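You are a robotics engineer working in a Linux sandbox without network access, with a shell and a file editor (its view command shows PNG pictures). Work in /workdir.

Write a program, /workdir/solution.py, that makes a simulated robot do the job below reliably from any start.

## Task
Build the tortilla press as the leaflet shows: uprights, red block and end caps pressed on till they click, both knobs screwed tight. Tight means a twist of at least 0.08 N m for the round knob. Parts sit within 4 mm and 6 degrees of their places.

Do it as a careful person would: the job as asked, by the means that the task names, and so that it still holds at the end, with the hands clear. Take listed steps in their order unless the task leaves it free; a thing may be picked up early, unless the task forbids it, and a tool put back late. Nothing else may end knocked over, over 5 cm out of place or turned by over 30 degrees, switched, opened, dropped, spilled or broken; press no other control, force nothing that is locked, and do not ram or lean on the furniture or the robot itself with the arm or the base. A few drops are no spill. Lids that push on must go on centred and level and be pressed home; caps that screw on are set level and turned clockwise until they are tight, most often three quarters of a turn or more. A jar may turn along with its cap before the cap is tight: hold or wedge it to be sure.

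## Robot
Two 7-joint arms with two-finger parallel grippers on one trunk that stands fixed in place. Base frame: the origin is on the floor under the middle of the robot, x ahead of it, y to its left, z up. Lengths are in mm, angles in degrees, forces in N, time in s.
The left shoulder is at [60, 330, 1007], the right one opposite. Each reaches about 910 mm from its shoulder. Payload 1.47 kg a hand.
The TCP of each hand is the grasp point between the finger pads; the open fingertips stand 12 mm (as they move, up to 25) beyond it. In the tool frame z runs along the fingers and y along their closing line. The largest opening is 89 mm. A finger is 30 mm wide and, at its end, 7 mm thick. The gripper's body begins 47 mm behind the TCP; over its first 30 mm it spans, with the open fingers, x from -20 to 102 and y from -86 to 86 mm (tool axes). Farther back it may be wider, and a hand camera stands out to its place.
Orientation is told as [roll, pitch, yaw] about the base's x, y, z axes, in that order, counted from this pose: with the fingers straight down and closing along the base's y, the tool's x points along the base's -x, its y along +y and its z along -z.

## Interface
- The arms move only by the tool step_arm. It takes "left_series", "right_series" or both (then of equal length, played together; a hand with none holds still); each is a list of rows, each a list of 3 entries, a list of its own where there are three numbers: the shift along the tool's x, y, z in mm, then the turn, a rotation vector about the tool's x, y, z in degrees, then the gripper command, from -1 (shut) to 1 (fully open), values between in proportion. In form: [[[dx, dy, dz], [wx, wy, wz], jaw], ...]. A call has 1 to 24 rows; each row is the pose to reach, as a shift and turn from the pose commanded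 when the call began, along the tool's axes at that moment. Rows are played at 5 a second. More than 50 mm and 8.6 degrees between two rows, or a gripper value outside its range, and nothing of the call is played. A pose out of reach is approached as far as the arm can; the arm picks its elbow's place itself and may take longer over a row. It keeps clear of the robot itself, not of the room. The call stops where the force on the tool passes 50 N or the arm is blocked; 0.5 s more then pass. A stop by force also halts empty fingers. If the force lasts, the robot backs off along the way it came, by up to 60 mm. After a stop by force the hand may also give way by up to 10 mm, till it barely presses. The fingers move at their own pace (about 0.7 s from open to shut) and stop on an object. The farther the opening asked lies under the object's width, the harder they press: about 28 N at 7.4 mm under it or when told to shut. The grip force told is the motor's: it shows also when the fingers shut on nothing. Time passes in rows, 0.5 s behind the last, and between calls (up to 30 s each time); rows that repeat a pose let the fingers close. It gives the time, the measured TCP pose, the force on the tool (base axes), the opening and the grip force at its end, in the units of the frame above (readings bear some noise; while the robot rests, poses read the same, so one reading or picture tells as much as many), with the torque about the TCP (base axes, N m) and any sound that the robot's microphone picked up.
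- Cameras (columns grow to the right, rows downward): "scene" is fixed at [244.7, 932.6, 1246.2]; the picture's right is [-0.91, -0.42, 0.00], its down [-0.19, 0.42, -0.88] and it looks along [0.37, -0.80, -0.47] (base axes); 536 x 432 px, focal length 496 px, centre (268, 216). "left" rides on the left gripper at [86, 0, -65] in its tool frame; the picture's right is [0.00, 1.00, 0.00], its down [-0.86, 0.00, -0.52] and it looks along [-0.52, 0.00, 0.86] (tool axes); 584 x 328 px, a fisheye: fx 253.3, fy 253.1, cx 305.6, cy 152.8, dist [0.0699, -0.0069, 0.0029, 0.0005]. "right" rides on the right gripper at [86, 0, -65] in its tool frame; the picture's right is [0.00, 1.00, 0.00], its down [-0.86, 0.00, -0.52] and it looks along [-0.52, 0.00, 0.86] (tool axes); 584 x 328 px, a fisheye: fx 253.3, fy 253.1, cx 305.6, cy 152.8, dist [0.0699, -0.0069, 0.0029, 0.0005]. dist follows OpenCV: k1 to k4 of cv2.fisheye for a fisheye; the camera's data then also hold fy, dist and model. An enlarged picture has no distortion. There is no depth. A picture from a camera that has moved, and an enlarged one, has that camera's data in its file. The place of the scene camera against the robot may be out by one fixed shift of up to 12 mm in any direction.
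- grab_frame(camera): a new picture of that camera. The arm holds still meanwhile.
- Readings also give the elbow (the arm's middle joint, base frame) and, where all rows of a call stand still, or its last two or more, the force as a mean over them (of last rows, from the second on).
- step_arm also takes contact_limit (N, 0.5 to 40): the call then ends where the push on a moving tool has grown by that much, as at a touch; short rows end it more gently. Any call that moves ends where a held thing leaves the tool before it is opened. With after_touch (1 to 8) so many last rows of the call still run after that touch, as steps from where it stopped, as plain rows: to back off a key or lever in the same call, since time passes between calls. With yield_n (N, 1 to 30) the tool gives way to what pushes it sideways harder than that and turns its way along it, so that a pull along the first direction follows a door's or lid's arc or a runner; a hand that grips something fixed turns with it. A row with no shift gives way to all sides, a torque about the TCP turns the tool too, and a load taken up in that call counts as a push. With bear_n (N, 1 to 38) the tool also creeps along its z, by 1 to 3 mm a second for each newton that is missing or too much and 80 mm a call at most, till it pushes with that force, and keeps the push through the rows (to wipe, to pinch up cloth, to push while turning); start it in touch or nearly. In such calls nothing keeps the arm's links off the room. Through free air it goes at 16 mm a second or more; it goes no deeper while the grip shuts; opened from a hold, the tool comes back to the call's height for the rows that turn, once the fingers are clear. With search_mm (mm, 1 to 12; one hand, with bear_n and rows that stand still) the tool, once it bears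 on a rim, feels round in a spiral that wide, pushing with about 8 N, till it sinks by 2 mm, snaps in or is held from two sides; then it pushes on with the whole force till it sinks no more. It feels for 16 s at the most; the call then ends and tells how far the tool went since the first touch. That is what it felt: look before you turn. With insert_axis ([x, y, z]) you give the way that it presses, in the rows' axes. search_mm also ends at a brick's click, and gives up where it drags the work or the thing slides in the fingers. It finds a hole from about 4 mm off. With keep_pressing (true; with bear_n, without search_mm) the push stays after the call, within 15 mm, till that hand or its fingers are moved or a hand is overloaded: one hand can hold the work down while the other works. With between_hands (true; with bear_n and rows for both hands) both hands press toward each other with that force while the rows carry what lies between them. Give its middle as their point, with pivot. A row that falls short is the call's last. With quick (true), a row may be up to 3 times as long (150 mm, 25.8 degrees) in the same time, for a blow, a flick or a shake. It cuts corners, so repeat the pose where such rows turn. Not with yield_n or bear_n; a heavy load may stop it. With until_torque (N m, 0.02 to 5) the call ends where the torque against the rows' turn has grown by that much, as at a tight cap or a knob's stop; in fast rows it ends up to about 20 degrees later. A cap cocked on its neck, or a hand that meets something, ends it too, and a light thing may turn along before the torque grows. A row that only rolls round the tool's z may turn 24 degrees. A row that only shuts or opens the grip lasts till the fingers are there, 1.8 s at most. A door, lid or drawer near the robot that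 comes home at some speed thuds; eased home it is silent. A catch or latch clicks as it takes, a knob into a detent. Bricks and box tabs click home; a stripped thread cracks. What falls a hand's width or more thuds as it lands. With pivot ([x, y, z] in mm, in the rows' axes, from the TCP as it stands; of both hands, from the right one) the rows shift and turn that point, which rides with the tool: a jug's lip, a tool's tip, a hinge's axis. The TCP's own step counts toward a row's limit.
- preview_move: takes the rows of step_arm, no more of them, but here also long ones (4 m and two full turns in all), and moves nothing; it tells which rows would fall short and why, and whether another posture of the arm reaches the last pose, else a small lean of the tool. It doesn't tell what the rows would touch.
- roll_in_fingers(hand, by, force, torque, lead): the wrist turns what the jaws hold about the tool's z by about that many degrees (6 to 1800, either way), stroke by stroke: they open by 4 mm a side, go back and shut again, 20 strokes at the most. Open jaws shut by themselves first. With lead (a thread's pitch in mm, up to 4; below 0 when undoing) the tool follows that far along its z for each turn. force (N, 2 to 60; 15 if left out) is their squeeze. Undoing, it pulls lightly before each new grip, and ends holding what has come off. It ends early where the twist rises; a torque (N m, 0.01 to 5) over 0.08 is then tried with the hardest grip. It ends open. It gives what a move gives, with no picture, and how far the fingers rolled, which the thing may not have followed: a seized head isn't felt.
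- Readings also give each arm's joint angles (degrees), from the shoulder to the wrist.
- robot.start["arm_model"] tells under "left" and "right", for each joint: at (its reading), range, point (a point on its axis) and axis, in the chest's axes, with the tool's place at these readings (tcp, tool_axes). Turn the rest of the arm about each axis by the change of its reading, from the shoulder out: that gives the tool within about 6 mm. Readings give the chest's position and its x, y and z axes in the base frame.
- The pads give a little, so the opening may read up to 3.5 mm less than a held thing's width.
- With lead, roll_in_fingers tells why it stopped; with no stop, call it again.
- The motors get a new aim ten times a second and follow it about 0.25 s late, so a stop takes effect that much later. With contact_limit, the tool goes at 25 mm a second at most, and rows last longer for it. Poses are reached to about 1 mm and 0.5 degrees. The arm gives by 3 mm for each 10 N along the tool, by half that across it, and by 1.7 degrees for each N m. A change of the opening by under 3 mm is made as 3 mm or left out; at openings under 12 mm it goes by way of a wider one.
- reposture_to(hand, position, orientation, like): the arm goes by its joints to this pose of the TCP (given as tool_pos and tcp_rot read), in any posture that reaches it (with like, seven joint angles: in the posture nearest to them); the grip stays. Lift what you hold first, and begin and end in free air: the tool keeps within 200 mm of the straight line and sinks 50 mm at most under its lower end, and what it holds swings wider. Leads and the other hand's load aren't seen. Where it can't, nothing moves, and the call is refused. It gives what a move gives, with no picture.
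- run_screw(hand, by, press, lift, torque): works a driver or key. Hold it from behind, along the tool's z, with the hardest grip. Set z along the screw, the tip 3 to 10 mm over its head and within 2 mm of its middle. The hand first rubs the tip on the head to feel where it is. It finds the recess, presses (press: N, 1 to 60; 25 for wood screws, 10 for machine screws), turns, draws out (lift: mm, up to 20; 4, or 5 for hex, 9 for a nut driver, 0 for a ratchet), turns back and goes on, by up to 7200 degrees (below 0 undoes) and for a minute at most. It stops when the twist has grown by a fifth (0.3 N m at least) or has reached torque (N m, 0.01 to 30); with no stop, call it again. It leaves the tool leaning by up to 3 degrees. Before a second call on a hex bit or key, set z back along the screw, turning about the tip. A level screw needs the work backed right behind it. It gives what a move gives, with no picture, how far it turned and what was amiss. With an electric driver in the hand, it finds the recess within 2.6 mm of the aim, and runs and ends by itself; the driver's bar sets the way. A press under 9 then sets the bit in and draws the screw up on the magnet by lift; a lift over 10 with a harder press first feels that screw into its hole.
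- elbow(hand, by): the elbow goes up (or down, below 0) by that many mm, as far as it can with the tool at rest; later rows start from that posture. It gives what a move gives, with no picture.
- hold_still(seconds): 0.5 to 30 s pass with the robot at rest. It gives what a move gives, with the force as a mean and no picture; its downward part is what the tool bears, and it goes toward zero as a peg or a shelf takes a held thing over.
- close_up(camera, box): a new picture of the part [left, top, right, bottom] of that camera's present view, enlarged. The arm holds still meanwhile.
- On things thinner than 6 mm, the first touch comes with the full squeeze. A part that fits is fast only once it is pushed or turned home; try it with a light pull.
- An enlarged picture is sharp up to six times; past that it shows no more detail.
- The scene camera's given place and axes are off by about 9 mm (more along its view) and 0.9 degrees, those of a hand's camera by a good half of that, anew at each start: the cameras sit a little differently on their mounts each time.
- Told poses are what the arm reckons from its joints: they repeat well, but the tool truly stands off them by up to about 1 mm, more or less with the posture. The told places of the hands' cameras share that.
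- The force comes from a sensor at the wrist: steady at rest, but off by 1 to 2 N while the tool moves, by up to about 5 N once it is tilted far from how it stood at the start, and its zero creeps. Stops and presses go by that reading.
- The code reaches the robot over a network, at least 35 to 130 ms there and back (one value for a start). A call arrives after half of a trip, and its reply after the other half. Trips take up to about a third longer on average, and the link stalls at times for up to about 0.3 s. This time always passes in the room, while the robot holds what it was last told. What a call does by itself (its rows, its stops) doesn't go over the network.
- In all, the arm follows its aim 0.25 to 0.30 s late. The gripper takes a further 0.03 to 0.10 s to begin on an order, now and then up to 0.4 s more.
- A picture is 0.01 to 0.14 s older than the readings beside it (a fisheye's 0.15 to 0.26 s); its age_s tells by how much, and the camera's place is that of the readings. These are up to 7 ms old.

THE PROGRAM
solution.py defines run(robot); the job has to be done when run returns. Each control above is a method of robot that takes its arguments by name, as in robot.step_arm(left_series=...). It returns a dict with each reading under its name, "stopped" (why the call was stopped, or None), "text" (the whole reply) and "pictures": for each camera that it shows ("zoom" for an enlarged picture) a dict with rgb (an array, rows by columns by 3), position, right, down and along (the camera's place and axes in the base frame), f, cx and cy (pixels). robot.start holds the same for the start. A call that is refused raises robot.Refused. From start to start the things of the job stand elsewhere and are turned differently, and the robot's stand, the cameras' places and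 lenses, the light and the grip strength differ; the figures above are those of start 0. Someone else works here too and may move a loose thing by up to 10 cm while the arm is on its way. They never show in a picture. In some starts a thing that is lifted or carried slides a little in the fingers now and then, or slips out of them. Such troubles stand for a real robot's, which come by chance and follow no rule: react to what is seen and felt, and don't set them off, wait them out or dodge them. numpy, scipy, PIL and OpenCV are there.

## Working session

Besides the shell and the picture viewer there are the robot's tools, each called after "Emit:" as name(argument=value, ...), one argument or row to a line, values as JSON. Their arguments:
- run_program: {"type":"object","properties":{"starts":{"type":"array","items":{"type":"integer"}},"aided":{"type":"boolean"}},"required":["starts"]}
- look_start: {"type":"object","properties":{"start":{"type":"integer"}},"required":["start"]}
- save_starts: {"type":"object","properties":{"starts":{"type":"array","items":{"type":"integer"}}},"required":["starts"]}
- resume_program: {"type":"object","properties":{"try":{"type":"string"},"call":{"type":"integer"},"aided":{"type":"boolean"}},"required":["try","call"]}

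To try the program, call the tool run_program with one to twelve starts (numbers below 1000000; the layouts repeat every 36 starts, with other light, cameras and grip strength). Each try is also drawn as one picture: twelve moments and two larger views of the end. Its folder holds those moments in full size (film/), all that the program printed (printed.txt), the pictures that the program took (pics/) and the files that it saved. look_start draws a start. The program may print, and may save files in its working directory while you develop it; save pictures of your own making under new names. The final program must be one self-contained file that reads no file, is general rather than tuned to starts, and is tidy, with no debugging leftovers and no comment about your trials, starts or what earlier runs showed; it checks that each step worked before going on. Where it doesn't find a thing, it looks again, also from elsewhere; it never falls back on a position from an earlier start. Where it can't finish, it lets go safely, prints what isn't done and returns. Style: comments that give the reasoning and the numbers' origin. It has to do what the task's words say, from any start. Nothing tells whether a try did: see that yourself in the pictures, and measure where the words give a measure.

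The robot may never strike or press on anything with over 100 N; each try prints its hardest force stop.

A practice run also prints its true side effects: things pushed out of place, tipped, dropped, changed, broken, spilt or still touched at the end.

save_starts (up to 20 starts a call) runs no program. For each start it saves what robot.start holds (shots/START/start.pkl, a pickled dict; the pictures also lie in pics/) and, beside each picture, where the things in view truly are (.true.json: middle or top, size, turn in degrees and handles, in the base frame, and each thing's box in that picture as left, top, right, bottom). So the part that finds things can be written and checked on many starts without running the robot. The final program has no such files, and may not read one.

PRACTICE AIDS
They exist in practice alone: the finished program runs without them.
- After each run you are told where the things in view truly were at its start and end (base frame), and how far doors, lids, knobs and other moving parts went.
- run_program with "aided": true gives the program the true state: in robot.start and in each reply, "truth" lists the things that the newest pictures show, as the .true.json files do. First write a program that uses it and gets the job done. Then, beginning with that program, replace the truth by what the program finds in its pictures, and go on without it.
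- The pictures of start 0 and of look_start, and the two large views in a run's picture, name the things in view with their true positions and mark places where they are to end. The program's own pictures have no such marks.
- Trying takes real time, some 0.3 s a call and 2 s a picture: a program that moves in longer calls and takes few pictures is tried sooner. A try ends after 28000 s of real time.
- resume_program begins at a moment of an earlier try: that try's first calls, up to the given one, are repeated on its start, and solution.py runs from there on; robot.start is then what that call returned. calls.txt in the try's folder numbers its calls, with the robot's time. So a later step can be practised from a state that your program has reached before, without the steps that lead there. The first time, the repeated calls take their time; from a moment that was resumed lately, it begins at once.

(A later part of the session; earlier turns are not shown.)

```bash
cd /workdir; cat src/j_base.py src/k_job.py
```

```text
# ----------------------------------------------------------------------------
# Setting the base straight
# ----------------------------------------------------------------------------
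# Turned so, the cheeks are on the side of the left board and the posts on that of the right one,
# where they lie, and pins and caps go in just as they lie on their board, along the robot's x.
WORK_HEADING = -90
BASE_RIM = np.array([(x, y, -BASE_HEIGHT + 6) for x in np.linspace(-140, 140, 15) for y in np.linspace(-85, 85, 9)
                     if abs(x) == 140 or abs(y) == 85])


def base_room(bench, poses):
    points = apply_each(np.array(poses), BASE_RIM)
    return bench.room(points, bench.every(BASE), table=False).min(1)


def work_place(bench):
    """Where the base is best built on: as near as the boards show the table to reach, but no nearer than
    560 mm, where a leaning hand would crowd the trunk; between the shoulders; and clear of everything."""
    nearest = min(board.T[0, 3] for board in bench.every(PLATE_BOARD, LEVER_BOARD)) - 80
    spots = np.array([(nearest + x, y, bench.press[2, 3]) for x in range(0, 130, 10) for y in range(-160, 161, 10)])
    poses = [pose(spot, turn(Z, WORK_HEADING)) for spot in spots]
    leaflets = [np.maximum(leaflet.T[0, 3] - spots[:, 0], 0) for leaflet in bench.every(LEAFLET)]
    cost = np.abs(spots[:, 0] - 560) / 40 + np.abs(spots[:, 1] + 20) / 60
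    cost += np.maximum(45 - base_room(bench, poses), 0) / 6
    cost += sum(np.maximum(190 - distance, 0) / 20 for distance in leaflets)
    return poses[np.argmin(cost)]


def base_path(bench, goal):
    """Poses that slide the base to the goal. It turns where it has most room: here, there, or on a spot between."""
    start = bench.press
    yaw, by = heading(start[:3, 0]), wrap(heading(goal[:3, 0]) - heading(start[:3, 0]))
    middle, options = (start[:3, 3] + goal[:3, 3]) / 2, []
    vias = [middle + (x, y, 0) for x in range(-30, 61, 30) for y in range(-90, 91, 30)]
    vias += [middle, start[:3, 3], goal[:3, 3]]
    for via, turning, (first, second) in itertools.product(vias, (by, by - 360 * np.sign(by)), ((0, 1), (0.5, 0.5))):
        stops = [(start[:3, 3], 0), (via, first), (via, second), (goal[:3, 3], 1)]
        poses = []
        for (a, s), (b, t) in itertools.pairwise(stops):
            count = int(np.ceil(max(np.linalg.norm(b - a) / 10, abs(turning) * (t - s) / 4)))
            shares = np.arange(1, count + 1) / max(count, 1)
            poses += [pose(a + k * (b - a), turn(Z, yaw + turning * (s + k * (t - s)))) for k in shares]
        # Dragged by one end it strays by up to 15 mm.
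        options.append((len(poses) + 0.3 * np.maximum(25 - base_room(bench, poses), 0).sum(), poses))
    return min(options, key=lambda option: option[0])[1]


def slide_base(hands):
    """Drags the base by the web between two mortises, stroke by stroke, looking after each."""
    bench = hands.bench
    goal = work_place(bench)
    log("work place", pp(goal))  # DEBUG
    for _ in range(9):
        distance, turning = gap(bench.press, goal)
        if distance < 20 and turning < 7:
            return
        path = np.array([bench.press] + base_path(bench, goal))
        options = []
        for arm, (x, y), twist in itertools.product(hands.arms, ((-HINGE_X, CHEEK_Y), (HINGE_X, POST_Y)), (0, 180)):
            grip = pose((x, 0, 7), hand_rotation(twist))
            costs = arm_cost(arm, path @ grip)
            costs[1:][np.abs(np.diff(arm.posture(path @ grip)[1])) > 90] = np.inf
            costs[bench.hand_room(arm, path @ grip, 2 * y - 14, bench.every(BASE)) < 5] = np.inf
            count = min(np.isfinite(np.cumsum(costs)).sum(), 32)
            if count > 1:
                options.append((costs[:count].mean() - count, arm, grip, 2 * y - 18.8, count))
        if not options:
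            raise Trouble("no hand can take hold of the base")
        _, arm, grip, web, count = min(options, key=lambda option: option[0])
        # The fingers are 13 mm thick in an 18.8 mm mortise: 2.5 mm off the web they have play both ways.
        arm.asked_opening = web + 5
        hands.go(arm, shifted(bench.press @ grip, 45 * Z))
        if not hands.fit_press([arm.look(apply(bench.press, grip[:3, 3] * (1, 0, 0)), 80)]):
            hands.find_press()
            continue
        arm.move(shifted(bench.press @ grip, 24 * Z), 12)
        if arm.move(bench.press @ grip, 3, contact_limit=8):
            arm.shift(45 * Z)
            continue
        arm.grip(0)
        arm.follow(list(path[1:count] @ grip))     # if it is stopped short, the next look tells where
        log("drag", arm.side, count, len(path), hands.link.last["stopped"], arm.opening, arm.force)  # DEBUG
        arm.grip(web + 5)
        # The gripped end went with the hand, but the base lags by some degrees about it.
        end = pose(np.r_[arm.pose[:2, 3], bench.press[2, 3]], turn(Z, heading((arm.pose @ inv(grip))[:3, 0])))
        guesses = [end @ pose(rotation=turn(Z, lag)) @ pose(grip[:3, 3] * (-1, 0, 0)) for lag in range(-15, 16, 3)]
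        bench.press = guesses[5]
        arm.shift(45 * Z, 8)
        view = hands.look_from(arm, bench.press[:3, 3], 190, 330)
        screens = bench.screens(bench.every(BASE), end[:3, 3])
        score, bench.press = best_of(fit(alone(BASE), T, [view], (8, 8, 1, 0.2, 0.2, 4), (10, 5, 2), screens)
                                     for T in guesses)
        log("base at", pp(bench.press), score)  # DEBUG
        if score < 0.5:
            hands.find_press()
        overlay("base", [view], [(BASE, bench.press)])  # DEBUG
    raise Trouble("the base could not be set straight")


# ----------------------------------------------------------------------------
# The steps of the leaflet
# ----------------------------------------------------------------------------
class Builder(Hands):
    def started(self, shape, seat):
        """A loose part of this shape that an earlier attempt has left on its way into the seat, or None."""
        if len(self.free) == 2:
            self.make_sure(shape)
            for thing in self.bench.loose(shape):
                if engaged(shape, inv(self.bench.press) @ thing.T, [seat]):
                    return thing
        return None

    def fetch(self, shape, hosts, seat, way, lean_limit, tip, radius):
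        """Takes a part and lines it up before its seat on the hosts. way: how it goes in, in the press frame;
        tip: its point that leads. Returns the arm, the tool's pose at the seat, and the way's direction."""
        press = self.bench.press
        holding = [arm for arm in self.arms if arm.held]
        arm = holding[0] if holding else self.take(shape, Goal(press @ seat, press[:3, :3] @ way, lean_limit, tip))
        checkpoint(self.link, self.bench, "taken " + shape.name)  # DEBUG
        tool = self.line_up(arm, hosts, seat, way, lean_limit, tip, radius)
        return arm, tool, self.bench.press[:3, :3] @ unit(way)

    def mount(self, thing, seat):
        thing.seat, thing.T = seat, self.bench.press @ seat

    def push_on(self, shape, seat):
        """Sets an upright or the block 11 mm into its hole, lets it drop the rest of the way, and presses it home."""
        hosts = self.bench.every(PLATE) if shape is BLOCK else self.bench.frame
        seat, (foot, top) = hosts[0].seat @ seat, np.sort(shape.corners[:, 2])[[0, -1]]
        thing = self.started(shape, seat)
        if not thing:
            arm, tool, way = self.fetch(shape, hosts, shifted(seat, (ENTRY[shape] - 11) * Z), -18 * Z, 55, foot * Z, 60)
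            with self.way_out(arm):
                left = self.advance(arm, tool, way, (14.5, 12.5, 8, 0), 8)
                if left > 8:
                    left = self.feel_in(arm, tool, way)
                if left > 8:
                    raise Trouble(f"the {shape.name} does not go into its hole")
            thing = self.let_go(arm)
        thing.T = self.bench.press @ seat
        self.recheck()
        self.press_down(apply(seat, top * Z))
        if self.link.clicks == self.clicks:
            raise Trouble(f"the {shape.name} did not click")
        self.mount(thing, seat)

    def lay(self, shape, seat):
        """Lays the plate or the lever between its uprights. Caught on one, it turns in the fingers at 3 N."""
        thing = self.started(shape, seat)
        if not thing:
            arm, tool, way = self.fetch(shape, self.bench.frame, seat, -39 * Z, 16, HINGES[shape], 100)
            with self.way_out(arm):
                for aside in (0, 1.3, -1.3, 2.6, -2.6):     # the uprights leave it 1 mm to either side
                    beside = shifted(tool, aside * self.bench.press[:3, 1])
                    arm.move(shifted(beside, -37 * way), 2)
                    left = self.advance(arm, beside, way, (34, 31, 28, 16, 6, 2.5, -3), 2)
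                    if left < 24:
                        break
                if left > 6:
                    raise Trouble(f"the {shape.name} does not go between the uprights")
            thing = self.let_go(arm)
        self.mount(thing, seat)
        try:
            self.straighten(thing, 0.9)
        except Trouble:
            thing.seat = None
            raise

    def straighten(self, thing, play):
        """Sees to it that the plate or the lever lies within play mm of its hinge line and 1.5 mm of the middle line.
        Between their uprights both can swing by 3 degrees."""
        bench, shape = self.bench, thing.shape
        seat, hinge = SEATS[shape][0], HINGES[shape]
        points = np.array([hinge, hinge * (-0.6, 0, 1)])
        for tries in range(4):
            self.measure([thing], apply(seat, hinge * (0.3, 0, 1)), 135, (-90, 90))
            errors = apply(thing.seat, points) - apply(seat, points)
            log("  errors", errors)  # DEBUG
            if abs(errors[0, 0]) < play + 0.2 * tries and abs(errors[1, 1]) < 1.5 + 0.3 * tries:
                return
            plan = plan_move(bench, self.free, [thing], Goal(bench.press @ seat, 0 * Z, 31), stops=False)
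            if plan is None or tries == 3:
                break
            self.grasp(plan)
            shift = apply(bench.press, apply(seat, points)) - apply(bench.press, apply(thing.seat, points))
            swing = np.degrees((errors[1, 1] - errors[0, 1]) / (points[0, 0] - points[1, 0]))
            pivot = apply(thing.T, hinge)
            tool = pose(pivot + shift[0] * (1, 1, 0), turn(Z, swing)) @ pose(-pivot) @ plan.arm.pose
            self.nudge(plan.arm, tool)
            self.let_go(plan.arm)
            self.mount(thing, seat)
        raise Trouble(f"the {shape.name} does not lie straight")

    def pin(self, shape, seat):
        """Slides a pin through two uprights and what lies between them, halfway between their holes."""
        bench, length = self.bench, shape.corners[:, 2].max()
        host, = bench.every(PLATE if shape is LONG_PIN else LEVER)
        thing, way = self.started(shape, seat), bench.press[:3, 1]
        if self.failures and not thing:
            self.straighten(host, 0.6)
        if thing:   # it is in the first hole already, so fingertips will do
            arm = self.free[int(thing.middle[1] < 0)]
            left = (apply(bench.press @ seat, 0 * Z) - thing.T[:3, 3]) @ way
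            tool = shifted(self.pusher(arm, apply(thing.T, -16 * Z), way), left * way)
        else:
            aim = shifted(seat, 0.5 * (apply(host.seat, HINGES[host.shape]) - seat[:3, 3]) * X)
            arm, tool, way = self.fetch(shape, bench.frame, aim, (length + 7) * Y, 20, length * Z, 80)
            left = length
        stops = np.r_[left + 4, left + 1.5, np.arange(left - 4, 3, -9.5), -1]
        with self.way_out(arm):
            # Pushed at one end, the whole press slides at about 4 N. More takes the other hand behind it.
            left = self.advance(arm, tool, way, stops, 3, 3)
            if left > 3:
                arm.shift(-1.5 * way, 2)
                with self.backing(arm, apply(bench.press, (seat[0, 3], 85, -9)), way) as idle:
                    for _ in range(3):
                        if left > 3 and not thing:
                            left = self.feel_in(arm, tool, way)
                            self.ease(idle)
                        if left > 3:
                            left = self.advance(arm, tool, way, stops[stops < left - 1], 9)
            if left > 3:
                raise Trouble(f"the {shape.name} does not go through")
        if thing:
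            arm.move(shifted(arm.pose, -12 * way) @ pose((0, 0, -30)))
        self.mount(thing or self.let_go(arm), seat)

    def cap(self, shape, seat):
        """Presses a cap onto the end of its pin, while the other hand backs the pin's head."""
        bench = self.bench
        pin = min(bench.every(LONG_PIN, SHORT_PIN), key=lambda pin: gap(pin.seat, seat)[0])
        thing, way = self.started(shape, seat), -bench.press[:3, 1]
        if thing:   # it hangs on the pin already, so fingertips will do
            arm = self.arms[int(thing.middle[1] < 0)]
            tool = self.pusher(arm, apply(thing.T, 18 * Z), way)
            stops = (8, -3)
        else:
            arm, tool, way = self.fetch(shape, bench.frame, seat, -19 * Y, 20, 0 * Z, 45)
            stops = (16, 13.5, 9, 4, -2)
        with self.way_out(arm), self.backing(arm, apply(pin.T, -16 * Z), way) as idle:
            checkpoint(self.link, self.bench, "backed")  # DEBUG
            left = self.advance(arm, tool, way, stops, 4)
            if left > 10 and not thing:
                left = self.feel_in(arm, tool, way)
            if left > 10:
                raise Trouble("the cap does not go onto its pin")
            self.squeeze(way, idle)
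        if thing:
            arm.move(shifted(arm.pose, -12 * way) @ pose((0, 0, -30)))
        thing = thing or self.let_go(arm)
        if self.link.clicks == self.clicks:
            raise Trouble("the cap did not click")
        self.mount(thing, seat)

    def find_studs(self):
        """Measures the plate and the lever. Returns the knobs' seats on them, in the press frame."""
        hosts = self.bench.every(PLATE) + self.bench.every(LEVER)
        self.measure(hosts, vec(-10, 0, 45), 150, (-90, 90))
        return [host.seat @ inv(SEATS[host.shape][0]) @ seat for host, seat in zip(hosts, SEATS[KNOB])]

    def tighten(self, knob, stud, seat):
        """Screws a knob tight, and by it draws its stud sideways to the seat."""
        aside = (seat - stud)[1, 3]
        self.screw(knob, (self.bench.press @ stud)[2, 3], aside * self.bench.press[:3, 1])
        self.mount(knob, shifted(stud, aside * Y))

    def knob(self, shape, seat):
        """Sets a knob on its stud and screws it tight."""
        upper = int(seat[2, 3] > 50)
        host, = self.bench.every(LEVER if upper else PLATE)
        stud = self.find_studs()[upper]
        thing = self.started(shape, stud)
        if not thing:
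            arm, tool, way = self.fetch(shape, [host], shifted(stud, 6 * Z), -12 * Z, 32, 0 * Z, 45)
            tool = inject(self, tool)  # DEBUG
            with self.way_out(arm):
                # The stud's first 4 to 5 mm go in freely. A knob that sinks much farther has missed it.
                left = self.advance(arm, tool, way, (9, 6.5, 3, -4), 3)
                on = -2.5 < left < 3
                # Feeling round may turn it in the fingers, which feigns sinking. So a fresh line-up is tried first,
                # and the cameras have the last word.
                if left > 3 and self.failures and self.feel_in(arm, tool, way) < 3:
                    spot = arm.held.T[:3, 3]
                    with self.watching(arm, [host], arm.pose, spot, 45) as watched:
                        frame = self.compare(arm, [host], spot, 45, arm.in_hand, watched)
                    on = engaged(shape, inv(frame) @ arm.held.T, [stud])
                    log("CHECK", on, pp(inv(frame @ stud) @ arm.held.T), arm.opening)  # DEBUG
                if not on:
                    raise Trouble("the knob does not go onto its stud")
            thing = self.let_go(arm)
            checkpoint(self.link, self.bench, "knob set")  # DEBUG
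        self.tighten(thing, stud, seat)

    def square(self):
        """The plate and the lever can swing by some mm on their pins, and each may take the other along.
        So both are measured again, and drawn straight by their knobs."""
        knobs = sorted(self.bench.every(KNOB), key=lambda knob: knob.seat[2, 3])
        for tries in range(6):
            crooked = []
            for knob, stud, seat in zip(knobs, self.find_studs(), SEATS[KNOB]):
                self.mount(knob, stud)
                log("  stud off", (stud - seat)[:3, 3])  # DEBUG
                if abs((stud - seat)[1, 3]) > 1.6 + 0.25 * tries:   # the task allows 4 mm
                    crooked.append((knob, stud, seat))
            if not crooked:
                return
            self.tighten(*crooked[0])
        raise Trouble("they keep swinging aside")

    def look_round(self):
        self.bench.things.clear()
        self.find_base()
        left, right = (self.calibrate(arm) for arm in self.arms)
        if max(gap(left, right)) > 5:
            for arm in self.arms:
                arm.mount_error = np.eye(4)
            raise Trouble("the two cameras do not agree on the base")
        self.bench.press = nudged(left, difference(right, left) / 2)
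        self.bench.table = self.bench.press[2, 3] - BASE_HEIGHT
        self.survey()
        for shape in KIT:   # a part that is taken to lie elsewhere might be run into, or have another laid on it
            with contextlib.suppress(Trouble):
                self.make_sure(shape)

    def steps(self):
        """What is to be done, in the leaflet's order: a name and a function for each step."""
        yield "finding the kit", self.look_round
        yield "setting the base straight", functools.partial(slide_base, self)
        names = {CAP: ("the short pin's cap", "the long pin's cap"), KNOB: ("the plate's knob", "the lever's knob")}
        order = ((CHEEK, self.push_on), (POST, self.push_on), (PLATE, self.lay), (LONG_PIN, self.pin),
                 (BLOCK, self.push_on), (LEVER, self.lay), (SHORT_PIN, self.pin), (CAP, self.cap), (KNOB, self.knob))
        for shape, step in order:
            usual = [f"the {which}{shape.name}" for which in (("first ", "second ") if KIT[shape] > 1 else ("",))]
            for name, seat in zip(names.get(shape, usual), SEATS[shape]):
                yield name, functools.partial(step, shape, seat)
        yield "setting plate and lever straight", self.square

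    def attempt(self, name, step):
        """Does a step, and tells whether it worked. After a failure it looks at the press anew;
        after each three, a held part is laid down and taken again."""
        self.watched, self.clicks = [], self.link.clicks
        for self.failures in range(9):
            try:
                self.recheck()
                for arm in self.arms:
                    if arm.held and self.failures and self.failures % 3 == 0:
                        self.lay_aside(arm)
                step()
                return True
            except Exception as trouble:    # whatever went wrong, the hands have to be looked after
                print(f"{name}: {trouble}")
                log("TROUBLE", name, trouble if isinstance(trouble, Trouble) else traceback.format_exc(limit=-3))  # DEBUG
                stop_on_trouble()  # DEBUG
                self.shoved = bool(self.bench.every(*KIT))
                for arm in self.arms:
                    arm.busy = False
        return False

    def leave(self):
        """Puts down what is still held, and takes both hands clear."""
        for arm in self.arms:
            with contextlib.suppress(Trouble):
                if arm.held:
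                    self.lay_aside(arm)
            with contextlib.suppress(Trouble):
                if arm.held:    # then on whatever is under it
                    arm.shift((self.bench.table - arm.pose[2, 3]) * Z, 3, contact_limit=3)
                    self.let_go(arm)
            with contextlib.suppress(Trouble):
                if self.bench.things:
                    park(self.bench, arm)


def run(robot):
    builder = Builder(Link(robot), Bench())
    steps = list(builder.steps())
    builder, steps = resumed(builder, steps)  # DEBUG
    while steps and builder.attempt(*steps[0]):
        checkpoint(builder.link, builder.bench, steps[0][0].replace("'", ""))  # DEBUG
        steps.pop(0)
    builder.leave()
    print("Not done: " + ", ".join(name for name, _ in steps) if steps else "The press is built.")
```

```bash
cd /workdir; cat src/h_find.py; grep -n "LEVER\b" src/c_parts.py; cat dev/lib.py dev/ed.py
```

```text
# ----------------------------------------------------------------------------
# Finding things
# ----------------------------------------------------------------------------
CELL = 2.5          # mm; a template is forgiven about one cell
DIRECTIONS = 12     # of edges
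SURE, LIKELY = 0.7, 0.5     # from near by, right poses are judged 0.75 to 0.95, wrong ones mostly under 0.65


class Chart:
    """What some pictures show of an area, as maps from above: edges by direction, and colours.
    There is a layer of maps for each height; on the right one all pictures agree."""

    def __init__(self, views, low, high, level):
        self.views, self.low, self.level, self.layers = views, vec(*low[:2]), level, {}
        self.size = tuple(np.ceil((vec(*high[:2]) - self.low) / CELL).astype(int))
        self.stacks = [self.flatten(view) for view in views]

    def flatten(self, view):
        """A picture's maps on the chart's own level; the last map tells where the picture shows anything."""
        fine = (2 * self.size[0], 2 * self.size[1])
        corners = np.float32([(0, 0), (100, 0), (100, 100), (0, 100)]) + np.float32(fine) / 2
        places = np.c_[self.low + (corners - 0.5) * CELL / 2, np.full(4, self.level)]
        q = apply(inv(view.camera), places)
        H = cv2.getPerspectiveTransform(corners, np.float32(q[:, :2] / q[:, 2:] * view.focal + view.centre))

        def warp(image):
            return cv2.warpPerspective(image, H, fine, flags=cv2.INTER_LINEAR | cv2.WARP_INVERSE_MAP)

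        shown = np.zeros(view.rgb.shape[:2], np.float32)
        shown[2:-2, 2:-2] = 1
        for corners in apply(view.tool, view.hands[0][0].corners).reshape(-1, 8, 3)[:-1]:
            cv2.fillConvexPoly(shown, cv2.convexHull(np.int32(view.project(corners))), 0)
        shown = cv2.erode(warp(shown), np.ones((7, 7), np.uint8))
        image = cv2.GaussianBlur(warp(view.blurred(1)), (0, 0), 0.7)
        slopes = [cv2.Sobel(image, -1, *order) / (8 * image + 160) for order in ((1, 0), (0, 1))]
        maps = []

        def add(fine_map):
            maps.append(np.uint8(255 * cv2.resize(fine_map * shown, self.size, interpolation=cv2.INTER_AREA) + 0.5))

        for a in np.radians(np.arange(DIRECTIONS) * 180 / DIRECTIONS):
            across = contrast(np.cos(a) * slopes[1] - np.sin(a) * slopes[0])
            along = contrast(np.cos(a) * slopes[0] + np.sin(a) * slopes[1])
            edge = np.maximum(across - 2 * along, 0)
            edge = edge ** 2 / (edge ** 2 + 0.035 ** 2)
            add(cv2.GaussianBlur(cv2.dilate(edge, np.ones((3, 3), np.uint8)), (0, 0), 1))
        for k, name in enumerate(COLOURS):
            colour = warp(np.float32(view.colours[..., k]) / 255)
            add(cv2.dilate(colour, np.ones((3, 3), np.uint8)) if name in ("steel", "hole") else colour)
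        add(1)
        return np.dstack(maps)

    def layer(self, z):
        """Seen from one eye, each other level is the chart's own, scaled about the point under the eye."""
        z = 4 * round(z / 4)
        if z not in self.layers:
            total = np.zeros(self.stacks[0].shape, np.uint16)
            for view, stack in zip(self.views, self.stacks):
                eye = view.camera[:3, 3]
                scale = (eye[2] - self.level) / max(eye[2] - z, 30)
                M = np.c_[scale * np.eye(2), (1 - scale) * ((eye[:2] - self.low) / CELL - 0.5)]
                total += cv2.warpAffine(stack, M, self.size, flags=cv2.INTER_LINEAR | cv2.WARP_INVERSE_MAP)
            # What no picture shows counts as a little evidence, so that a half hidden thing is still tried.
            maps = np.float32(total[..., :-1] + 8) / np.float32(total[..., -1:] + 26)
            self.layers[z] = np.ascontiguousarray(255 * maps.transpose(2, 0, 1), np.uint8)
        return self.layers[z]

    def match(self, members, T):
        """For each cell, how well a group of shapes, posed as T but shifted there, agrees with the maps."""
        body, eye = Body(members, T, np.ones(6)), vec(0, 0, 1e5)
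        points, along, weight = body.edges(eye)[:3]
        along = along @ T[:3, :3].T
        channels = np.round(heading(along.T) * DIRECTIONS / 180).astype(int) % DIRECTIONS
        every = len(points) // 70 + 1
        marks = [(points[::every], channels[::every], 0.6 * weight[::every] / weight[::every].sum())]
        spots = body.spots(eye)[::len(members) // 3 + 1]
        marks += [(spots[:, :3], DIRECTIONS + spots[:, 3].astype(int), 0.4 * spots[:, 4] / spots[:, 4].sum())]
        total = np.zeros(self.size[::-1], np.uint16)
        width, height = self.size
        for points, channels, weights in marks:
            points = apply(T, points)
            cells = np.round(points[:, :2] / CELL).astype(int)
            for (i, j), z, channel, w in zip(cells, points[:, 2], channels, weights):
                if abs(i) < width and abs(j) < height:
                    part = self.layer(z)[channel, max(j, 0):height + min(j, 0), max(i, 0):width + min(i, 0)]
                    weight = np.uint16(round(200 * w))
                    total[max(-j, 0):height - max(j, 0), max(-i, 0):width - max(i, 0)] += part * weight
        return total / np.float32(200 * 255)

    def guesses(self, shape, up, floors, count, yaws=(0, 360), members=None):
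        """The best few poses of a shape with a given side up, on any of the floors; alone, or with other members."""
        span = 360 / len(shape.twins) if abs(up[2]) > 0.99 else 360
        step = min(15, np.degrees(1.8 * CELL / shape.radius))
        poses = [resting(shape, up, yaw, vec(0, 0, floor)) for floor in floors
                 for yaw in np.arange(yaws[0], min(yaws[1], yaws[0] + span), step)]
        best, which = np.zeros(self.size[::-1], np.float32), np.zeros(self.size[::-1], int)
        for k, T in enumerate(poses):
            score = self.match(members or alone(shape), T)
            which[score > best] = k
            best = np.maximum(best, score)
        found = []
        for _ in range(count):
            j, i = np.unravel_index(best.argmax(), best.shape)
            found.append((best[j, i], shifted(poses[which[j, i]], np.r_[self.low + CELL * vec(i + 0.5, j + 0.5), 0])))
            cv2.circle(best, (int(i), int(j)), int(np.clip(0.5 * shape.radius, 10, 30) / CELL), 0, -1)
        return found


def colour_share(shape, T, views, screens):
    """How well the pictures show the shape's colours on it, and its own colour nowhere just outside it; 0 to 1."""
    on, off = [], []
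    for view in views:
        eye = apply(inv(T), view.camera[:3, 3])

        def seen(points, colours, weights):
            shown = view.shows(apply(T, points), 2, screens)
            u, v = np.round(view.project(apply(T, points[shown]))).astype(int).T
            return np.c_[view.colours[v, u, colours[shown].astype(int)] / 255, weights[shown]]

        spots = shape.seen_spots(eye)
        on.append(seen(spots[:, :3], spots[:, 3], spots[:, 4]))
        points, along = shape.edges(eye)[:2]
        across = 3 * unit(np.cross(along, eye - points))
        beside = np.r_[points + across, points - across]
        beside = beside[~shape.hides(2 * beside - eye, eye, 2)]
        off.append(seen(beside, np.full(len(beside), COLOURS.index(shape.colour)), np.ones(len(beside))))
    on, off = (rows[:, 0] @ rows[:, 1] / max(rows[:, 1].sum(), 1) for rows in map(np.concatenate, (on, off)))
    return on - off * (shape.colour in ("brown", "red", "black", "yellow"))


def judge(bench, thing, T, views, spread=(5, 5, 4, 8, 8, 6), spans=(6, 3, 1.5)):
    """Fits the thing from the guess T. Returns how good the result is, up to 1, and the pose."""
    shape, screens = thing.shape, bench.screens([thing], apply(T, thing.shape.middle))
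    if shape is LEAFLET:    # its edges tell little about its height and slope
        spread = (8, 8, 0.5, 0.2, 0.2, 4)
    edges, T = fit(alone(shape), T, views, spread, spans, screens)
    quality = 0.7 * edges + 0.3 * colour_share(shape, T, views, screens)
    if shape.holds and not engaged(shape, inv(bench.press) @ T):
        # It can neither float nor lie inside something else. The boards' frames are hollow, so they may be entered.
        outline = apply(T, np.r_[shape.corners, shape.samples[::2, :3], shape.core])
        sunk = -bench.room(outline, [thing] + bench.every(*FLAT_THINGS)).min()
        quality -= 0.06 * (max(sunk - 2.5, 0) + max(bench.room(outline, [thing]).min() - 4, 0))
        # A part that no picture shows whole is easily made up of other things' edges, or of the leaflet's print.
        leaflets = [(LEAFLET, leaflet.T) for leaflet in bench.every(LEAFLET)]
        quality -= 0.3 * (1 - np.any([view.shows(outline, 3, leaflets) for view in views], 0).mean())
    return quality, T


def engaged(shape, T, seats=None):
    """Whether a part at T in the press frame is at one of its seats, or well on its way into it."""
    low, high = (-shape.corners[:, 2].max() + 3, 3) if shape in (LONG_PIN, SHORT_PIN) else (-3, ENTRY[shape] - 2)
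    twist = 50 if shape in (LONG_PIN, SHORT_PIN, CAP) else 15
    return any(np.linalg.norm(local[:2, 3]) < 4 + 0.05 * shape.radius and low < local[2, 3] < high
               and angle(local[:3, 2], Z) < 10 and min(gap(local, twin)[1] for twin in shape.twins) < twist
               for local in (inv(seat) @ T for seat in seats or SEATS[shape]))


def variants(shape, T):
    """Poses that look much like T from above: propped up on an edge or a frame, or slid along its length."""
    middle = apply(T, shape.middle)
    long = T[:3, np.argmax(np.ptp(shape.corners, axis=0))]
    long = unit(long * (1, 1, 0)) if abs(long[2]) < 0.7 else T[:3, 0]
    turns = [turn(long, roll) for roll in (-28, -14, 14, 28)] + [turn(np.cross(Z, long), pitch) for pitch in (-8, 8)]
    if shape.radius > 100:
        turns = [turn(long, roll) for roll in (-18, -6, 6, 18)] + [turn(np.cross(Z, long), pitch) for pitch in (-4, 4)]
    return [pose(middle, R) @ pose(-middle) @ T for R in turns] + [shifted(T, by * long) for by in (-10, 10)]


def settle(bench, thing, T, views):
    """Judges a guess and its variants, and returns the best."""
    middle = apply(T, thing.shape.middle)
    views = sorted((view for view in views if view.shows(apply(T, thing.shape.samples[:, :3])).mean() > 0.15),
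                   key=lambda view: np.linalg.norm(view.camera[:3, 3] - middle) / view.focal ** 0.3)[:4]
    if not views:
        return 0.0, T
    best = judge(bench, thing, T, views)
    if thing.shape.holds and best[0] > 0.35:
        for _ in range(2):
            middle = apply(best[1], thing.shape.middle)
            flipped = pose(middle, turn(Z, 180)) @ pose(-middle) @ best[1]
            tries = [flipped] + variants(thing.shape, best[1])
            better = best_of(judge(bench, thing, guess, views) for guess in tries)
            if better[0] < best[0] + 0.01:
                break
            best = better
    return best


def distinct(T, others):
    """Whether a part at T would be none of the other parts of its shape."""
    return all(other.shape.distance(apply(inv(other.T) @ T, other.shape.core)).min() > 1 for other in others)


def candidates(bench, chart, thing, count, floors, yaws=(0, 360)):
    """Judged poses for a thing in the chart, the best first; enough of them to hold count things."""
    shape = thing.shape
    known = [other for other in bench.every(shape) if other is not thing and (other.sure or other.seat is not None)]
    guesses = [guess for up in [*shape.rests, *shape.perches]
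               for guess in chart.guesses(shape, up, floors, count + 2, yaws)]
    guesses.sort(key=lambda guess: -guess[0])
    results = [settle(bench, thing, T, chart.views) for score, T in guesses[:4 * count + 4]
               if score > 0.65 * guesses[0][0]]
    log("search", shape.name, [(round(float(g[0]), 2), round(float(r[0]), 2)) for g, r in zip(guesses, results)])  # DEBUG
    return sorted(((quality, T) for quality, T in results if distinct(T, known)), key=lambda result: -result[0])


def search(bench, chart, shape, count, floors):
    """Adds up to count things of a shape that the chart shows to the bench."""
    found = []
    for quality, T in candidates(bench, chart, Thing(shape, None), count, floors):
        phantom = any(kind is shape and np.linalg.norm(apply(T, shape.middle) - place) < 15
                      for kind, place in bench.phantoms)
        if quality > LIKELY and len(found) < count and distinct(T, found) and not phantom:
            found.append(Thing(shape, T))
            found[-1].quality = quality  # DEBUG
    bench.things += found


def find_furniture(bench, chart):
    """Adds the leaflet and the two boards to the bench. All three face the robot."""
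    def options(shape):
        results = candidates(bench, chart, Thing(shape, None), 1, [bench.table], (-30, 30))
        return [(quality, [Thing(shape, T)]) for quality, T in results if quality > 0.35] + [(0, [])]

    # The boards differ only in their fittings, so they are told apart as a pair.
    pairs = [(q + r, a + b) for (q, a), (r, b) in itertools.product(options(PLATE_BOARD), options(LEVER_BOARD))
             if not (a and b and gap(a[0].T, b[0].T)[0] < 230)]
    bench.things += best_of(pairs)[1] + options(LEAFLET)[0][1]


def find_clutter(bench, chart):
    """Marks the gloves and cloths that lie about, by their strong colours."""
    maps = chart.layer(bench.table + 40)
    gaudy = cv2.blur(np.maximum(*(maps[DIRECTIONS + COLOURS.index(name)] for name in ("gaudy", "red"))), (12, 12))
    cells = np.argwhere(gaudy[::12, ::12] > 110)[:, ::-1]
    spots = np.c_[chart.low + CELL * 12 * cells, np.full(len(cells), bench.table)]
    bench.things += [Thing(CLUTTER, pose(spot)) for spot in spots[bench.room(spots + 10 * Z, table=False) > 35]]


def base_in(view):
    """The judged pose of the base in a picture. Its white disc, 136 mm across, tells how far below it lies."""
    r, _, b = view.blurred(1).transpose(2, 0, 1) + 1
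    eye, best = view.camera[:3, 3], (0.0, None)
    tried = []
    for limit in np.arange(0.1, 0.45, 0.04):    # the camera's cast is not known yet
        mask = cv2.morphologyEx(np.uint8(((r - b) / r < limit) & (r > 70)), cv2.MORPH_OPEN, np.ones((5, 5), np.uint8))
        for outline in cv2.findContours(mask, cv2.RETR_LIST, cv2.CHAIN_APPROX_NONE)[0]:
            rays = np.c_[(outline[:, 0] - view.centre) / view.focal, np.ones(len(outline))] @ view.camera[:3, :3].T
            if len(outline) < 120 or rays[:, 2].max() > -0.2:
                continue
            rim = rays[:, :2] / -rays[:, 2:]    # on a level 1 mm under the camera
            centre, radius = cv2.minEnclosingCircle(np.float32(rim))
            middle = eye + 68 / radius * vec(*centre, -1)
            round_share = (np.linalg.norm(rim - centre, axis=1) > 0.93 * radius).mean()
            fresh = all(np.linalg.norm(middle - other) > 15 for other in tried)
            if round_share > 0.5 and 150 < 68 / radius < 700 and fresh:
                tried.append(middle)
                poses = [pose(middle, turn(Z, yaw)) for yaw in range(0, 180, 4)]
                T = best_of(fit(alone(BASE), T, [view], (3, 3, 8, 0.1, 0.1, 3), (7, 3)) for T in poses)[1]
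                ends = [T, T @ pose(rotation=turn(Z, 180))]
                best = best_of([best] + [fit(alone(BASE), T, [view], (3, 3, 8, 1, 1, 2), (5, 2.5)) for T in ends])
    return best


def mount_from(views, near, guess):
    """The base's score and pose, and the camera's error on its mount, from views of the base. These alone leave
    a shift of up to 3 mm that a small turn makes up for; near views of the hand's own fingertips settle that."""
    def refit(shift, T):
        error = pose(shift)
        far, close = ([copy.copy(view) for view in group] for group in (views, near))
        for view in far + close:
            view.camera = view.camera @ error
        base, mount = Body(alone(BASE), T, (20, 20, 10, 0.1, 0.1, 5)), [(far + close, (5, 5, 12, 1, 1, 1))]
        tips = [Body(alone(FINGERTIPS), view.tool, (0.2, 0.2, 0.2, 0.1, 0.1, 0.1), views=[view]) for view in close]
        error = error @ fit_all([base], far, (12, 8, 5, 2.5), mount)[0]
        error = error @ fit_all([base, *tips], far, (9, 5, 2.5, 1.5), mount + each_shaky(far, 0.6))[0]
        return base.score, base.T, error

    # Camera and guess may be off by the width of a mortise, which would mislead the fit. So it begins from the disc:
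    # the base's middle has to be the same in all views, once each camera is shifted by the same error.
    found = [(view.camera[:3, :3], T[:3, 3]) for view, (score, T) in zip(views, map(base_in, views)) if score > 0.55]
    rows = [np.c_[-R, AXES] for R, _ in found] + [0.1 * np.eye(6)]
    values = [middle for _, middle in found] + [0 * Z, 0.1 * guess[:3, 3]]
    start = np.linalg.lstsq(np.vstack(rows), np.concatenate(values), rcond=None)[0]
    # The base's ends differ only in the spacing of the mortises.
    ends = [pose(start[3:], guess[:3, :3] @ turn(Z, half_turn)) for half_turn in (0, 180)]
    return best_of(refit(start[:3] + (0, aside, 0), T) for T in ends for aside in (0, -6, 6))
160:BASE, PLATE, LEVER, BLOCK, CAP, KNOB = make_base(), make_plate(), make_lever(), make_block(), make_cap(), make_knob()
168:KIT = {PLATE: 1, LEVER: 1, LONG_PIN: 1, SHORT_PIN: 1, POST: 2, CHEEK: 2, BLOCK: 1, KNOB: 2, CAP: 2}    # largest first
177:         LEVER: [pose((HINGE_X - 112.5, 0, LEVER_HINGE_Z))],
182:HINGES = {PLATE: vec(-HINGE_X, 0, PLATE_HINGE_Z), LEVER: vec(112.5, 0, 0)}     # in their own frames
184:ENTRY = {CHEEK: MORTISE_DEPTH, POST: MORTISE_DEPTH, PLATE: 32, LEVER: 32, BLOCK: 13, CAP: 12, KNOB: 11}
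import sys, glob, pickle, time, os
os.environ.setdefault("OPENBLAS_NUM_THREADS", "1")
sys.path.insert(0, '/workdir/dev')
from truth import truth
_text = "".join(open(f).read() for f in sorted(glob.glob('/workdir/src/*.py'))) + open('/workdir/dev/debug.py').read()
open('/tmp/_all.py', 'w').write(_text)
exec(compile(_text, '/tmp/_all.py', 'exec'))
SURVEYS = {int(f.split('start')[1].split('/')[0]): f for f in sorted(glob.glob('/workdir/runs/*/survey.pkl'))}
def log(*a): print(" ".join(map(fmt, a)))
def offline(cp):
    """link and bench from a checkpoint file, with both hands far away"""
    import json
    global RESUME
    class F: pass
    r = F(); r.start = pickle.load(open('/workdir/shots/0/start.pkl', 'rb'))
    for s, y in (("left", 470), ("right", -470)): r.start[s + "_tool_pos"] = [300, y * 2, 1030]
    RESUME = (json.load(open(cp)), dict(lens={k: r.start['pictures']['left'][k] for k in ("f", "fy", "cx", "cy", "dist")}, arm_model=r.start['arm_model']))
    return start_up(r)
def run_views(folder, calls=None):
    """{call: View} for the close-ups of a run, with the mounts of its last checkpoint"""
    import json
    cp = json.load(open(sorted(glob.glob(folder + '/cp_*.json'))[-1])); out = {}
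    rows = [l.split() for l in open(folder + '/views.txt')]; files = sorted(glob.glob(folder + '/pics/*zoom*.png'), key=lambda f: int(os.path.basename(f).split('_')[0]))
    class A: pass
    for (call, side, opening), f in zip(rows, files):
        if calls is not None and int(call) not in calls: continue
        j = json.load(open(f[:-4] + '.json')); a = A(); st = cp['arms'][side == 'right']
        j = j.get('camera', j) if isinstance(j.get('camera'), dict) else j
        told = pose(j['position'], Rotation.from_matrix(np.array([j['right'], j['down'], j['along']]).T).as_matrix())
        a.side, a.mount_error, a.pose, a.opening, a.held, a.white = side, np.array(st[0]), told @ inv(CAMERA_MOUNT), float(opening), None, np.float32(st[5])
        a.other = A(); a.other.opening, a.other.pose = 88, pose((0, 0, 3000))
        out[int(call)] = View(dict(j, rgb=cv2.imread(f)[..., ::-1].copy()), a)
    return out
def sub(f, a, b, cnt=1):
    f = f if '/' in f else __import__('glob').glob(f'/workdir/src/{f}*.py')[0]
    s = open(f).read(); assert a in s, (f, a); open(f, 'w').write(s.replace(a, b, cnt))
def between(f, a, b, new):
    """replace from the start of a up to (not including) b; b=None: to the end"""
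    f = f if '/' in f else __import__('glob').glob(f'/workdir/src/{f}*.py')[0]
    s = open(f).read(); i = s.index(a); j = len(s) if b is None else s.index(b, i + 1); open(f, 'w').write(s[:i] + new + s[j:])
```

```bash
cd /workdir; sed -n 1,175p src/c_parts.py
```

```text
# ----------------------------------------------------------------------------
# The kit. All sizes were measured on enlarged pictures of the parts.
# The press frame lies in the middle of the base's top, x toward the tall posts.
# As the leaflet shows, the pins go in along +y, from the side of the plate's stud.
# ----------------------------------------------------------------------------
BASE_HEIGHT = 34.0
MORTISE_DEPTH = 22.0
HINGE_X = 105.0                 # the cheeks stand at -105, the posts at +105
CHEEK_Y, POST_Y = 32.0, 25.0    # middles of the mortises
PLATE_HINGE_Z, LEVER_HINGE_Z = 27.2, 71.2


def kit_part(shape, colour, symmetry, rests, holds, grams, perches=()):
    """symmetry: how many turns about z leave it the same. rests: its directions that can point up
    while it lies safely; perches: those in which it may be found, but is not to be set down.
    holds: (closing axis, width, points to grip about) for the fingers."""
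    shape.colour, shape.rests, shape.perches, shape.holds, shape.grams = colour, rests, perches, holds, grams
    shape.twins = [pose(rotation=turn(Z, 360 * k / symmetry)) for k in range(symmetry)]
    return shape.done()


def make_base():
    s = Shape("base", 5)
    s.box((-140, -85, -BASE_HEIGHT), (140, 85, 0), weight=0.6)
    for x, y in ((-HINGE_X, CHEEK_Y), (-HINGE_X, -CHEEK_Y), (HINGE_X, POST_Y), (HINGE_X, -POST_Y)):
        for side in (-1, 1):
            s.line(vec(x - 18.4, y + side * 9.4, 0), vec(x + 18.4, y + side * 9.4, 0), Z, -side * FLAT * Y, 0, 2, HOLE)
            s.line(vec(x + side * 18.4, y - 9.4, 0), vec(x + side * 18.4, y + 9.4, 0), Z, -side * FLAT * X, 0, 2, HOLE)
    s.ring(vec(0, 0, 0.2), Z, 68, FLAT)
    for a in range(0, 360, 30):
        s.spot("pale", turn(Z, a) @ vec(55, 0, 0), Z)
    return kit_part(s, "wood", 1, [Z], [], 1000)


def make_upright(name, length, hole_z):
    """Origin in the middle; the hole is at the +z end and runs along y."""
    s = Shape(name, 3)
    s.box((-18, -9, -length / 2), (18, 9, length / 2), 1.0, colour="brown")
    for side in (-1, 1):
        s.hole(vec(0, side * 9, hole_z + MORTISE_DEPTH - length / 2), side * Y, 5.9)
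    # Held 45 mm or more over its foot, it can go 10 mm into the mortise with the fingers clear.
    points = [vec(0, 0, z - length / 2) for z in np.arange(length - 12, 20, -11)]
    perches = [Z, -Z, turn(Z, 30) @ Y, turn(Z, -30) @ Y]     # on end, or propped on the edge of a board
    return kit_part(s, "brown", 2, [Y, X], [(X, 36, points), (Y, 18, points)], 0.42 * length, perches)


def add_stud(s, x, y, z):
    s.rod(x, y, z, z + 11, 3, kind=METAL, colour="steel")
    s.ring(vec(x, y, z + 11), Z, 3, rounding=0.6, kind=METAL)
    s.spot("steel", vec(x, y, z + 11), Z, 6)


def make_plate():
    """Origin in the middle of the underside; the rib's tongue points along -x."""
    s = Shape("plate", 5)
    s.box((-75, -75, 0), (75, 75, 14), 0.5, colour="wood")
    s.box((-120, -22, 14), (60, 22, 38), 0.7, colour="wood")
    s.hole(vec(-15, 0, 38), Z, 5.4, 2)
    for side in (-1, 1):
        s.hole(vec(-HINGE_X, side * 22, PLATE_HINGE_Z), side * Y, 5.7)
    add_stud(s, 45, -53, 14)
    # Slab and rib together balance at x = -11.
    return kit_part(s, "wood", 1, [Z], [(Y, 44, [vec(-11, 0, 26)])], 300)


def make_lever():
    """Origin in the middle of the bar; the hole is at the +x end."""
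    s = Shape("lever", 5)
    s.box((-127.5, -15, -13), (127.5, 15, 13), 1.0, colour="wood")
    for side in (-1, 1):
        s.hole(vec(112.5, side * 15, 0), side * Y, 5.9)
    add_stud(s, -110.3, 0, 13)
    points = [vec(x, 0, 0) for x in (0, -20, 20)]
    return kit_part(s, "wood", 1, [Z], [(Y, 30, points), (Z, 26, points)], 120, [Y, -Y])


def make_block():
    """Origin at the root of its peg. It can balance on the peg, or tip over it to one side."""
    s = Shape("block", 3)
    s.box((-28, -16, 0), (28, 16, 20), 1.0, colour="red")
    s.rod(0, 0, -13, 0, 5, 0.5)
    perches = [Z, turn(X, -48) @ Z, turn(Y, 29) @ Z]
    holds = [(Y, 32, [vec(x, 0, 10) for x in (0, -14, 14)]), (X, 56, [vec(0, 0, 10)])]
    return kit_part(s, "red", 2, [-Z, Y, X], holds, 25, perches)


def make_pin(name, length):
    """Origin under the head; the shaft runs along +z."""
    s = Shape(name, 2.5)
    s.box((-10, -10, -16), (10, 10, 0), 1.5, colour="black")
    s.rod(0, 0, 0, length, 5, kind=METAL, colour="steel")
    s.ring(vec(0, 0, length), Z, 5, rounding=1, weight=2, kind=METAL)
    points = [vec(0, 0, z) for z in (-10, -14, -18, -22)]
    return kit_part(s, "black", 4, [X], [(X, 20, points)], 60)


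def make_cap():
    """Origin at the mouth of its bore; the body lies along +z."""
    s = Shape("cap", 2)
    s.box((-10, -10, 0), (10, 10, 18), 1.0, colour="red")
    s.hole(vec(0, 0, 0), -Z, 5.5)
    points = [vec(0, 0, z) for z in (10, 14, 18, 22)]
    return kit_part(s, "red", 4, [X, Z, -Z], [(X, 20, points)], 8)


def make_knob():
    """Origin at the mouth of its thread. On its side it leans on head and foot, 17 degrees off level;
    with its neck on a board's edge, about as much the other way."""
    s = Shape("knob", 2)
    s.rod(0, 0, 0, 15, 9, colour="brown")
    s.rod(0, 0, 19, 30, 15, colour="brown")
    s.rods[-1] = (vec(0, 0, 24.5), 15, 7.5)     # the solid head includes its cone and its rounded top
    s.ring(vec(0, 0, 0), -Z, 9)
    s.ring(vec(0, 0, 19), -Z, 15)
    s.ring(vec(0, 0, 32), Z, 15, rounding=3)
    s.hole(vec(0, 0, 0), -Z, 3.3, 0.5)
    s.spot("brown", vec(0, 0, 32), Z, 4)
    # Held with a corner of the pads, it can be taken and laid down by a hand that leans far.
    holds = [(X, width, [vec(0, y, z) for y in (0, -9, 9)]) for width, z in ((30, 25), (18, 7))]
    holds.append((Z, 32, [vec(0, y, 16) for y in (0, -9, 9)]))      # for when it has rolled against a wall
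    return kit_part(s, "brown", 24, [Z, -Z, turn(X, -73) @ Z], holds, 10, [turn(X, -107) @ Z])


def make_board(name, fittings):
    """A 330 x 240 mm tray, origin in the middle of its top, with its low frames and rests."""
    s = Shape(name, 8)
    s.box((-165, -120, -10), (165, 120, 0), 1.0)
    for x, y in itertools.product(np.linspace(-150, 150, 7), np.linspace(-105, 105, 5)):
        s.spot("yellow", vec(x, y, 0), Z)
    for x, y, length, width, height in fittings:
        s.box((x - length / 2, y - width / 2, 0), (x + length / 2, y + width / 2, height), weight=2)
    return kit_part(s, "yellow", 1, [Z], [], 0)


def make_leaflet():
    """An A3 card that leans back by 27 degrees; z runs up along it from the middle of its lower edge."""
    s = Shape("leaflet", 12)
    s.box((0, -210, 0), (3, 210, 297), weight=0)
    s.box((3, -210, 26), (50, 210, 297), weight=0)      # the stand behind it
    s.line(vec(0, -210, 0), vec(0, 210, 0), -X, -Z)
    for side in (-1, 1):    # only its lower part is in the pictures that look down on the table
        s.line(vec(0, side * 210, 0), vec(0, side * 210, 110), -X, side * Y, weight=2)
    for y in np.linspace(-200, 200, 11):
        s.spot("pale", vec(0, y, 5), -X)
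        s.spot("pale", vec(0, y, 14), -X)
        s.spot("tinted", vec(-12, y, -6), -X, 2)    # the table before it
    return kit_part(s, "pale", 1, [turn(Y, -27) @ Z], [], 0)


def make_clutter():
    """A column of space over a spot where gloves or a cloth lie; they are about 100 mm high."""
    s = Shape("clutter")
    s.box((-20, -20, 0), (20, 20, 100), weight=0)
    return kit_part(s, "gaudy", 1, [Z], [], 0)


LEAFLET, CLUTTER = make_leaflet(), make_clutter()
BASE, PLATE, LEVER, BLOCK, CAP, KNOB = make_base(), make_plate(), make_lever(), make_block(), make_cap(), make_knob()
CHEEK = make_upright("cheek", 68, PLATE_HINGE_Z)
POST = make_upright("post", 112, LEVER_HINGE_Z)
LONG_PIN, SHORT_PIN = make_pin("long pin", 94), make_pin("short pin", 80)
PLATE_BOARD = make_board("plate board", [(-125, 5, 28, 45, 10), (-125, 75, 28, 45, 10), (90, -87, 56, 32, 16)])
LEVER_BOARD = make_board("lever board", [(130, 88, 28, 45, 10), (130, 19, 28, 45, 10),
                                         (27, 88, 7, 28, 5), (26, 34, 7, 28, 5)])

KIT = {PLATE: 1, LEVER: 1, LONG_PIN: 1, SHORT_PIN: 1, POST: 2, CHEEK: 2, BLOCK: 1, KNOB: 2, CAP: 2}    # largest first

# Where each part belongs, in the press frame.
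ALONG_PIN = turn(X, -90)
SEATS = {CHEEK: [pose((-HINGE_X, y, 34 - MORTISE_DEPTH)) for y in (CHEEK_Y, -CHEEK_Y)],
         POST: [pose((HINGE_X, y, 56 - MORTISE_DEPTH)) for y in (POST_Y, -POST_Y)],
         PLATE: [pose()],
         LONG_PIN: [pose((-HINGE_X, -CHEEK_Y - 9, PLATE_HINGE_Z), ALONG_PIN)],
```

```bash
cd /workdir; ls -t /tmp/*.py | head -12; for f in $(ls -t /tmp/*.py | grep -v _all | head -3); do echo "--- $f"; cat $f | head -60; done; ls runs/043_start800732 | head; ls runs/043_start800732/pics | wc -l; cat runs/043_start800732/printed.txt | head -20
```

```text
/tmp/_all.py
/tmp/t4.py
/tmp/t3.py
/tmp/t2.py
/tmp/t1.py
/tmp/e2.py
/tmp/e1.py
/tmp/a.py
/tmp/g.py
/tmp/e.py
/tmp/_old.py
/tmp/t_find_old.py
--- /tmp/t4.py
exec(open('/workdir/dev/lib.py').read())
os.chdir('/tmp')
for F in sorted(glob.glob('/workdir/runs/042_start*')):
    link,bench=offline(glob.glob(F+'/cp_*finding_the_kit.json')[0]); lever,=bench.every(LEVER)
    ovs=[int(f.split('ov_')[1].split('_')[0]) for f in glob.glob(F+'/ov_*inspect_lever.jpg')]
    calls=[int(l.split()[0]) for l in open(F+'/views.txt')]; k=calls.index(min(ovs))
    n=int([l for l in open(F+'/log.txt') if l.startswith('inspect lever')][0].split()[2])
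    V=list(run_views(F,calls[k-n+1:k+1]).values())
    def steel(T):
        P=apply(T,np.array([(-110.3+x,y,13+z) for x in (-1.5,0,1.5) for y in (-1.5,0,1.5) for z in (6,9,11)]))
        out=[]
        for v in V:
            s=v.shows(P); u,w=np.round(v.project(P[s])).astype(int).T
            out.append(round(v.colours[w,u,COLOURS.index('steel')].mean()/255,2) if s.mean()>.5 else None)
        return out
    flip=lever.T@pose(rotation=turn(X,180))
    print(F[-8:],n,'up %.2f'%judge(bench,lever,lever.T,V)[0],'down %.2f'%judge(bench,lever,flip,V)[0],steel(lever.T),'elsewhere',steel(lever.T@pose((25,0,0))))
--- /tmp/t3.py
exec(open('/workdir/dev/lib.py').read())
os.chdir('/tmp')
link,bench=offline(glob.glob('/workdir/runs/038_start20/cp_*the_block.json')[0])
lever,=bench.every(LEVER); print(pp(lever.T)); R=link.arms[1]
g=grasps_of(LEVER); print(len(g.widths))
spot=free_spot(bench,lever); print(spot)
for roll in (36,38,40,119,121,123):
    T=resting(LEVER,turn(X,roll)@Z,0,vec(500,-900,740))
    tools=(T@g.tools)[:,0]
    out=[]
    for k in np.flatnonzero((lean(tools)<64)&(np.abs(g.tools[:,0,0,3])<1)&(np.abs(g.tools[:,0,0,2])<0.01)&(tools[:,0,0]>0)):
        w=g.widths[k]; c,r=R.balls(tools[k:k+1],w+RELEASE_PLAY); h=(c[0,:,2]-r-740); c0,r0=R.balls(tools[k:k+1],w)
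        out.append(f"w{w} lean{lean(tools[k]):.0f} area{g.areas[k]} cost{g.costs[k]:.1f} room{h.min():.1f}(ball {h.argmin()}) tips{h[:28].min():.1f}/{(c0[0,:,2]-r0-740).min():.1f}")
    print(roll); print('  '+'\n  '.join(o for o in out if 'lean3' not in o and 'lean2' not in o and 'lean40' not in o))
--- /tmp/t2.py
exec(open('/workdir/dev/lib.py').read())
os.chdir('/tmp')
F='/workdir/runs/042_start94'
link,bench=offline(F+'/cp_1232_knob_set.json')
V=run_views(F,[1257,1262,1266,1276,1280,1288,1311,1315])
b=Builder(link,bench); b.centre=bench.press[:3,3]
it=iter([V[k] for k in (1257,1262,1266,1276)]); b.look_at=lambda *a,**k: next(it)
b.shoved=True; b.recheck()
it=iter([V[k] for k in (1280,1288)])
stud=b.find_studs()[1]; print('stud',pp(bench.press@stud))
knob,=bench.loose(KNOB); print('believed',pp(knob.T),[gap(bench.press@s,knob.T)[0] for s in SEATS[KNOB]],KNOB.radius+30, b.floors(KNOB,knob.middle))
# the hunt's own pictures round the old place
it=iter([V[1311],V[1315]]); near=knob.middle; bench.dismiss(knob)
spots=[near[:2]+(x,y) for x,y in ((-40,70),(60,-70))]
search(bench,b.scan(spots,0),KNOB,1,b.floors(KNOB,np.mean(spots,0)))
print([(pp(t.T),t.quality,engaged(KNOB,inv(bench.press)@t.T,[stud])) for t in bench.loose(KNOB)])
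calls.txt
film
film.png
pics
printed.txt
solution.py
640
the plate: the plate slipped out of the fingers
the lever: no hand can take the lever
the lever: no hand can take the lever
the lever: no hand can take the lever
the lever: no hand can take the lever
the lever: no hand can take the lever
the lever: no hand can take the lever
the lever: no hand can take the lever
the lever: no hand can take the lever
the lever: no hand can take the lever
Not done: the lever, the short pin, the short pin's cap, the long pin's cap, the plate's knob, the lever's knob, setting plate and lever straight
```

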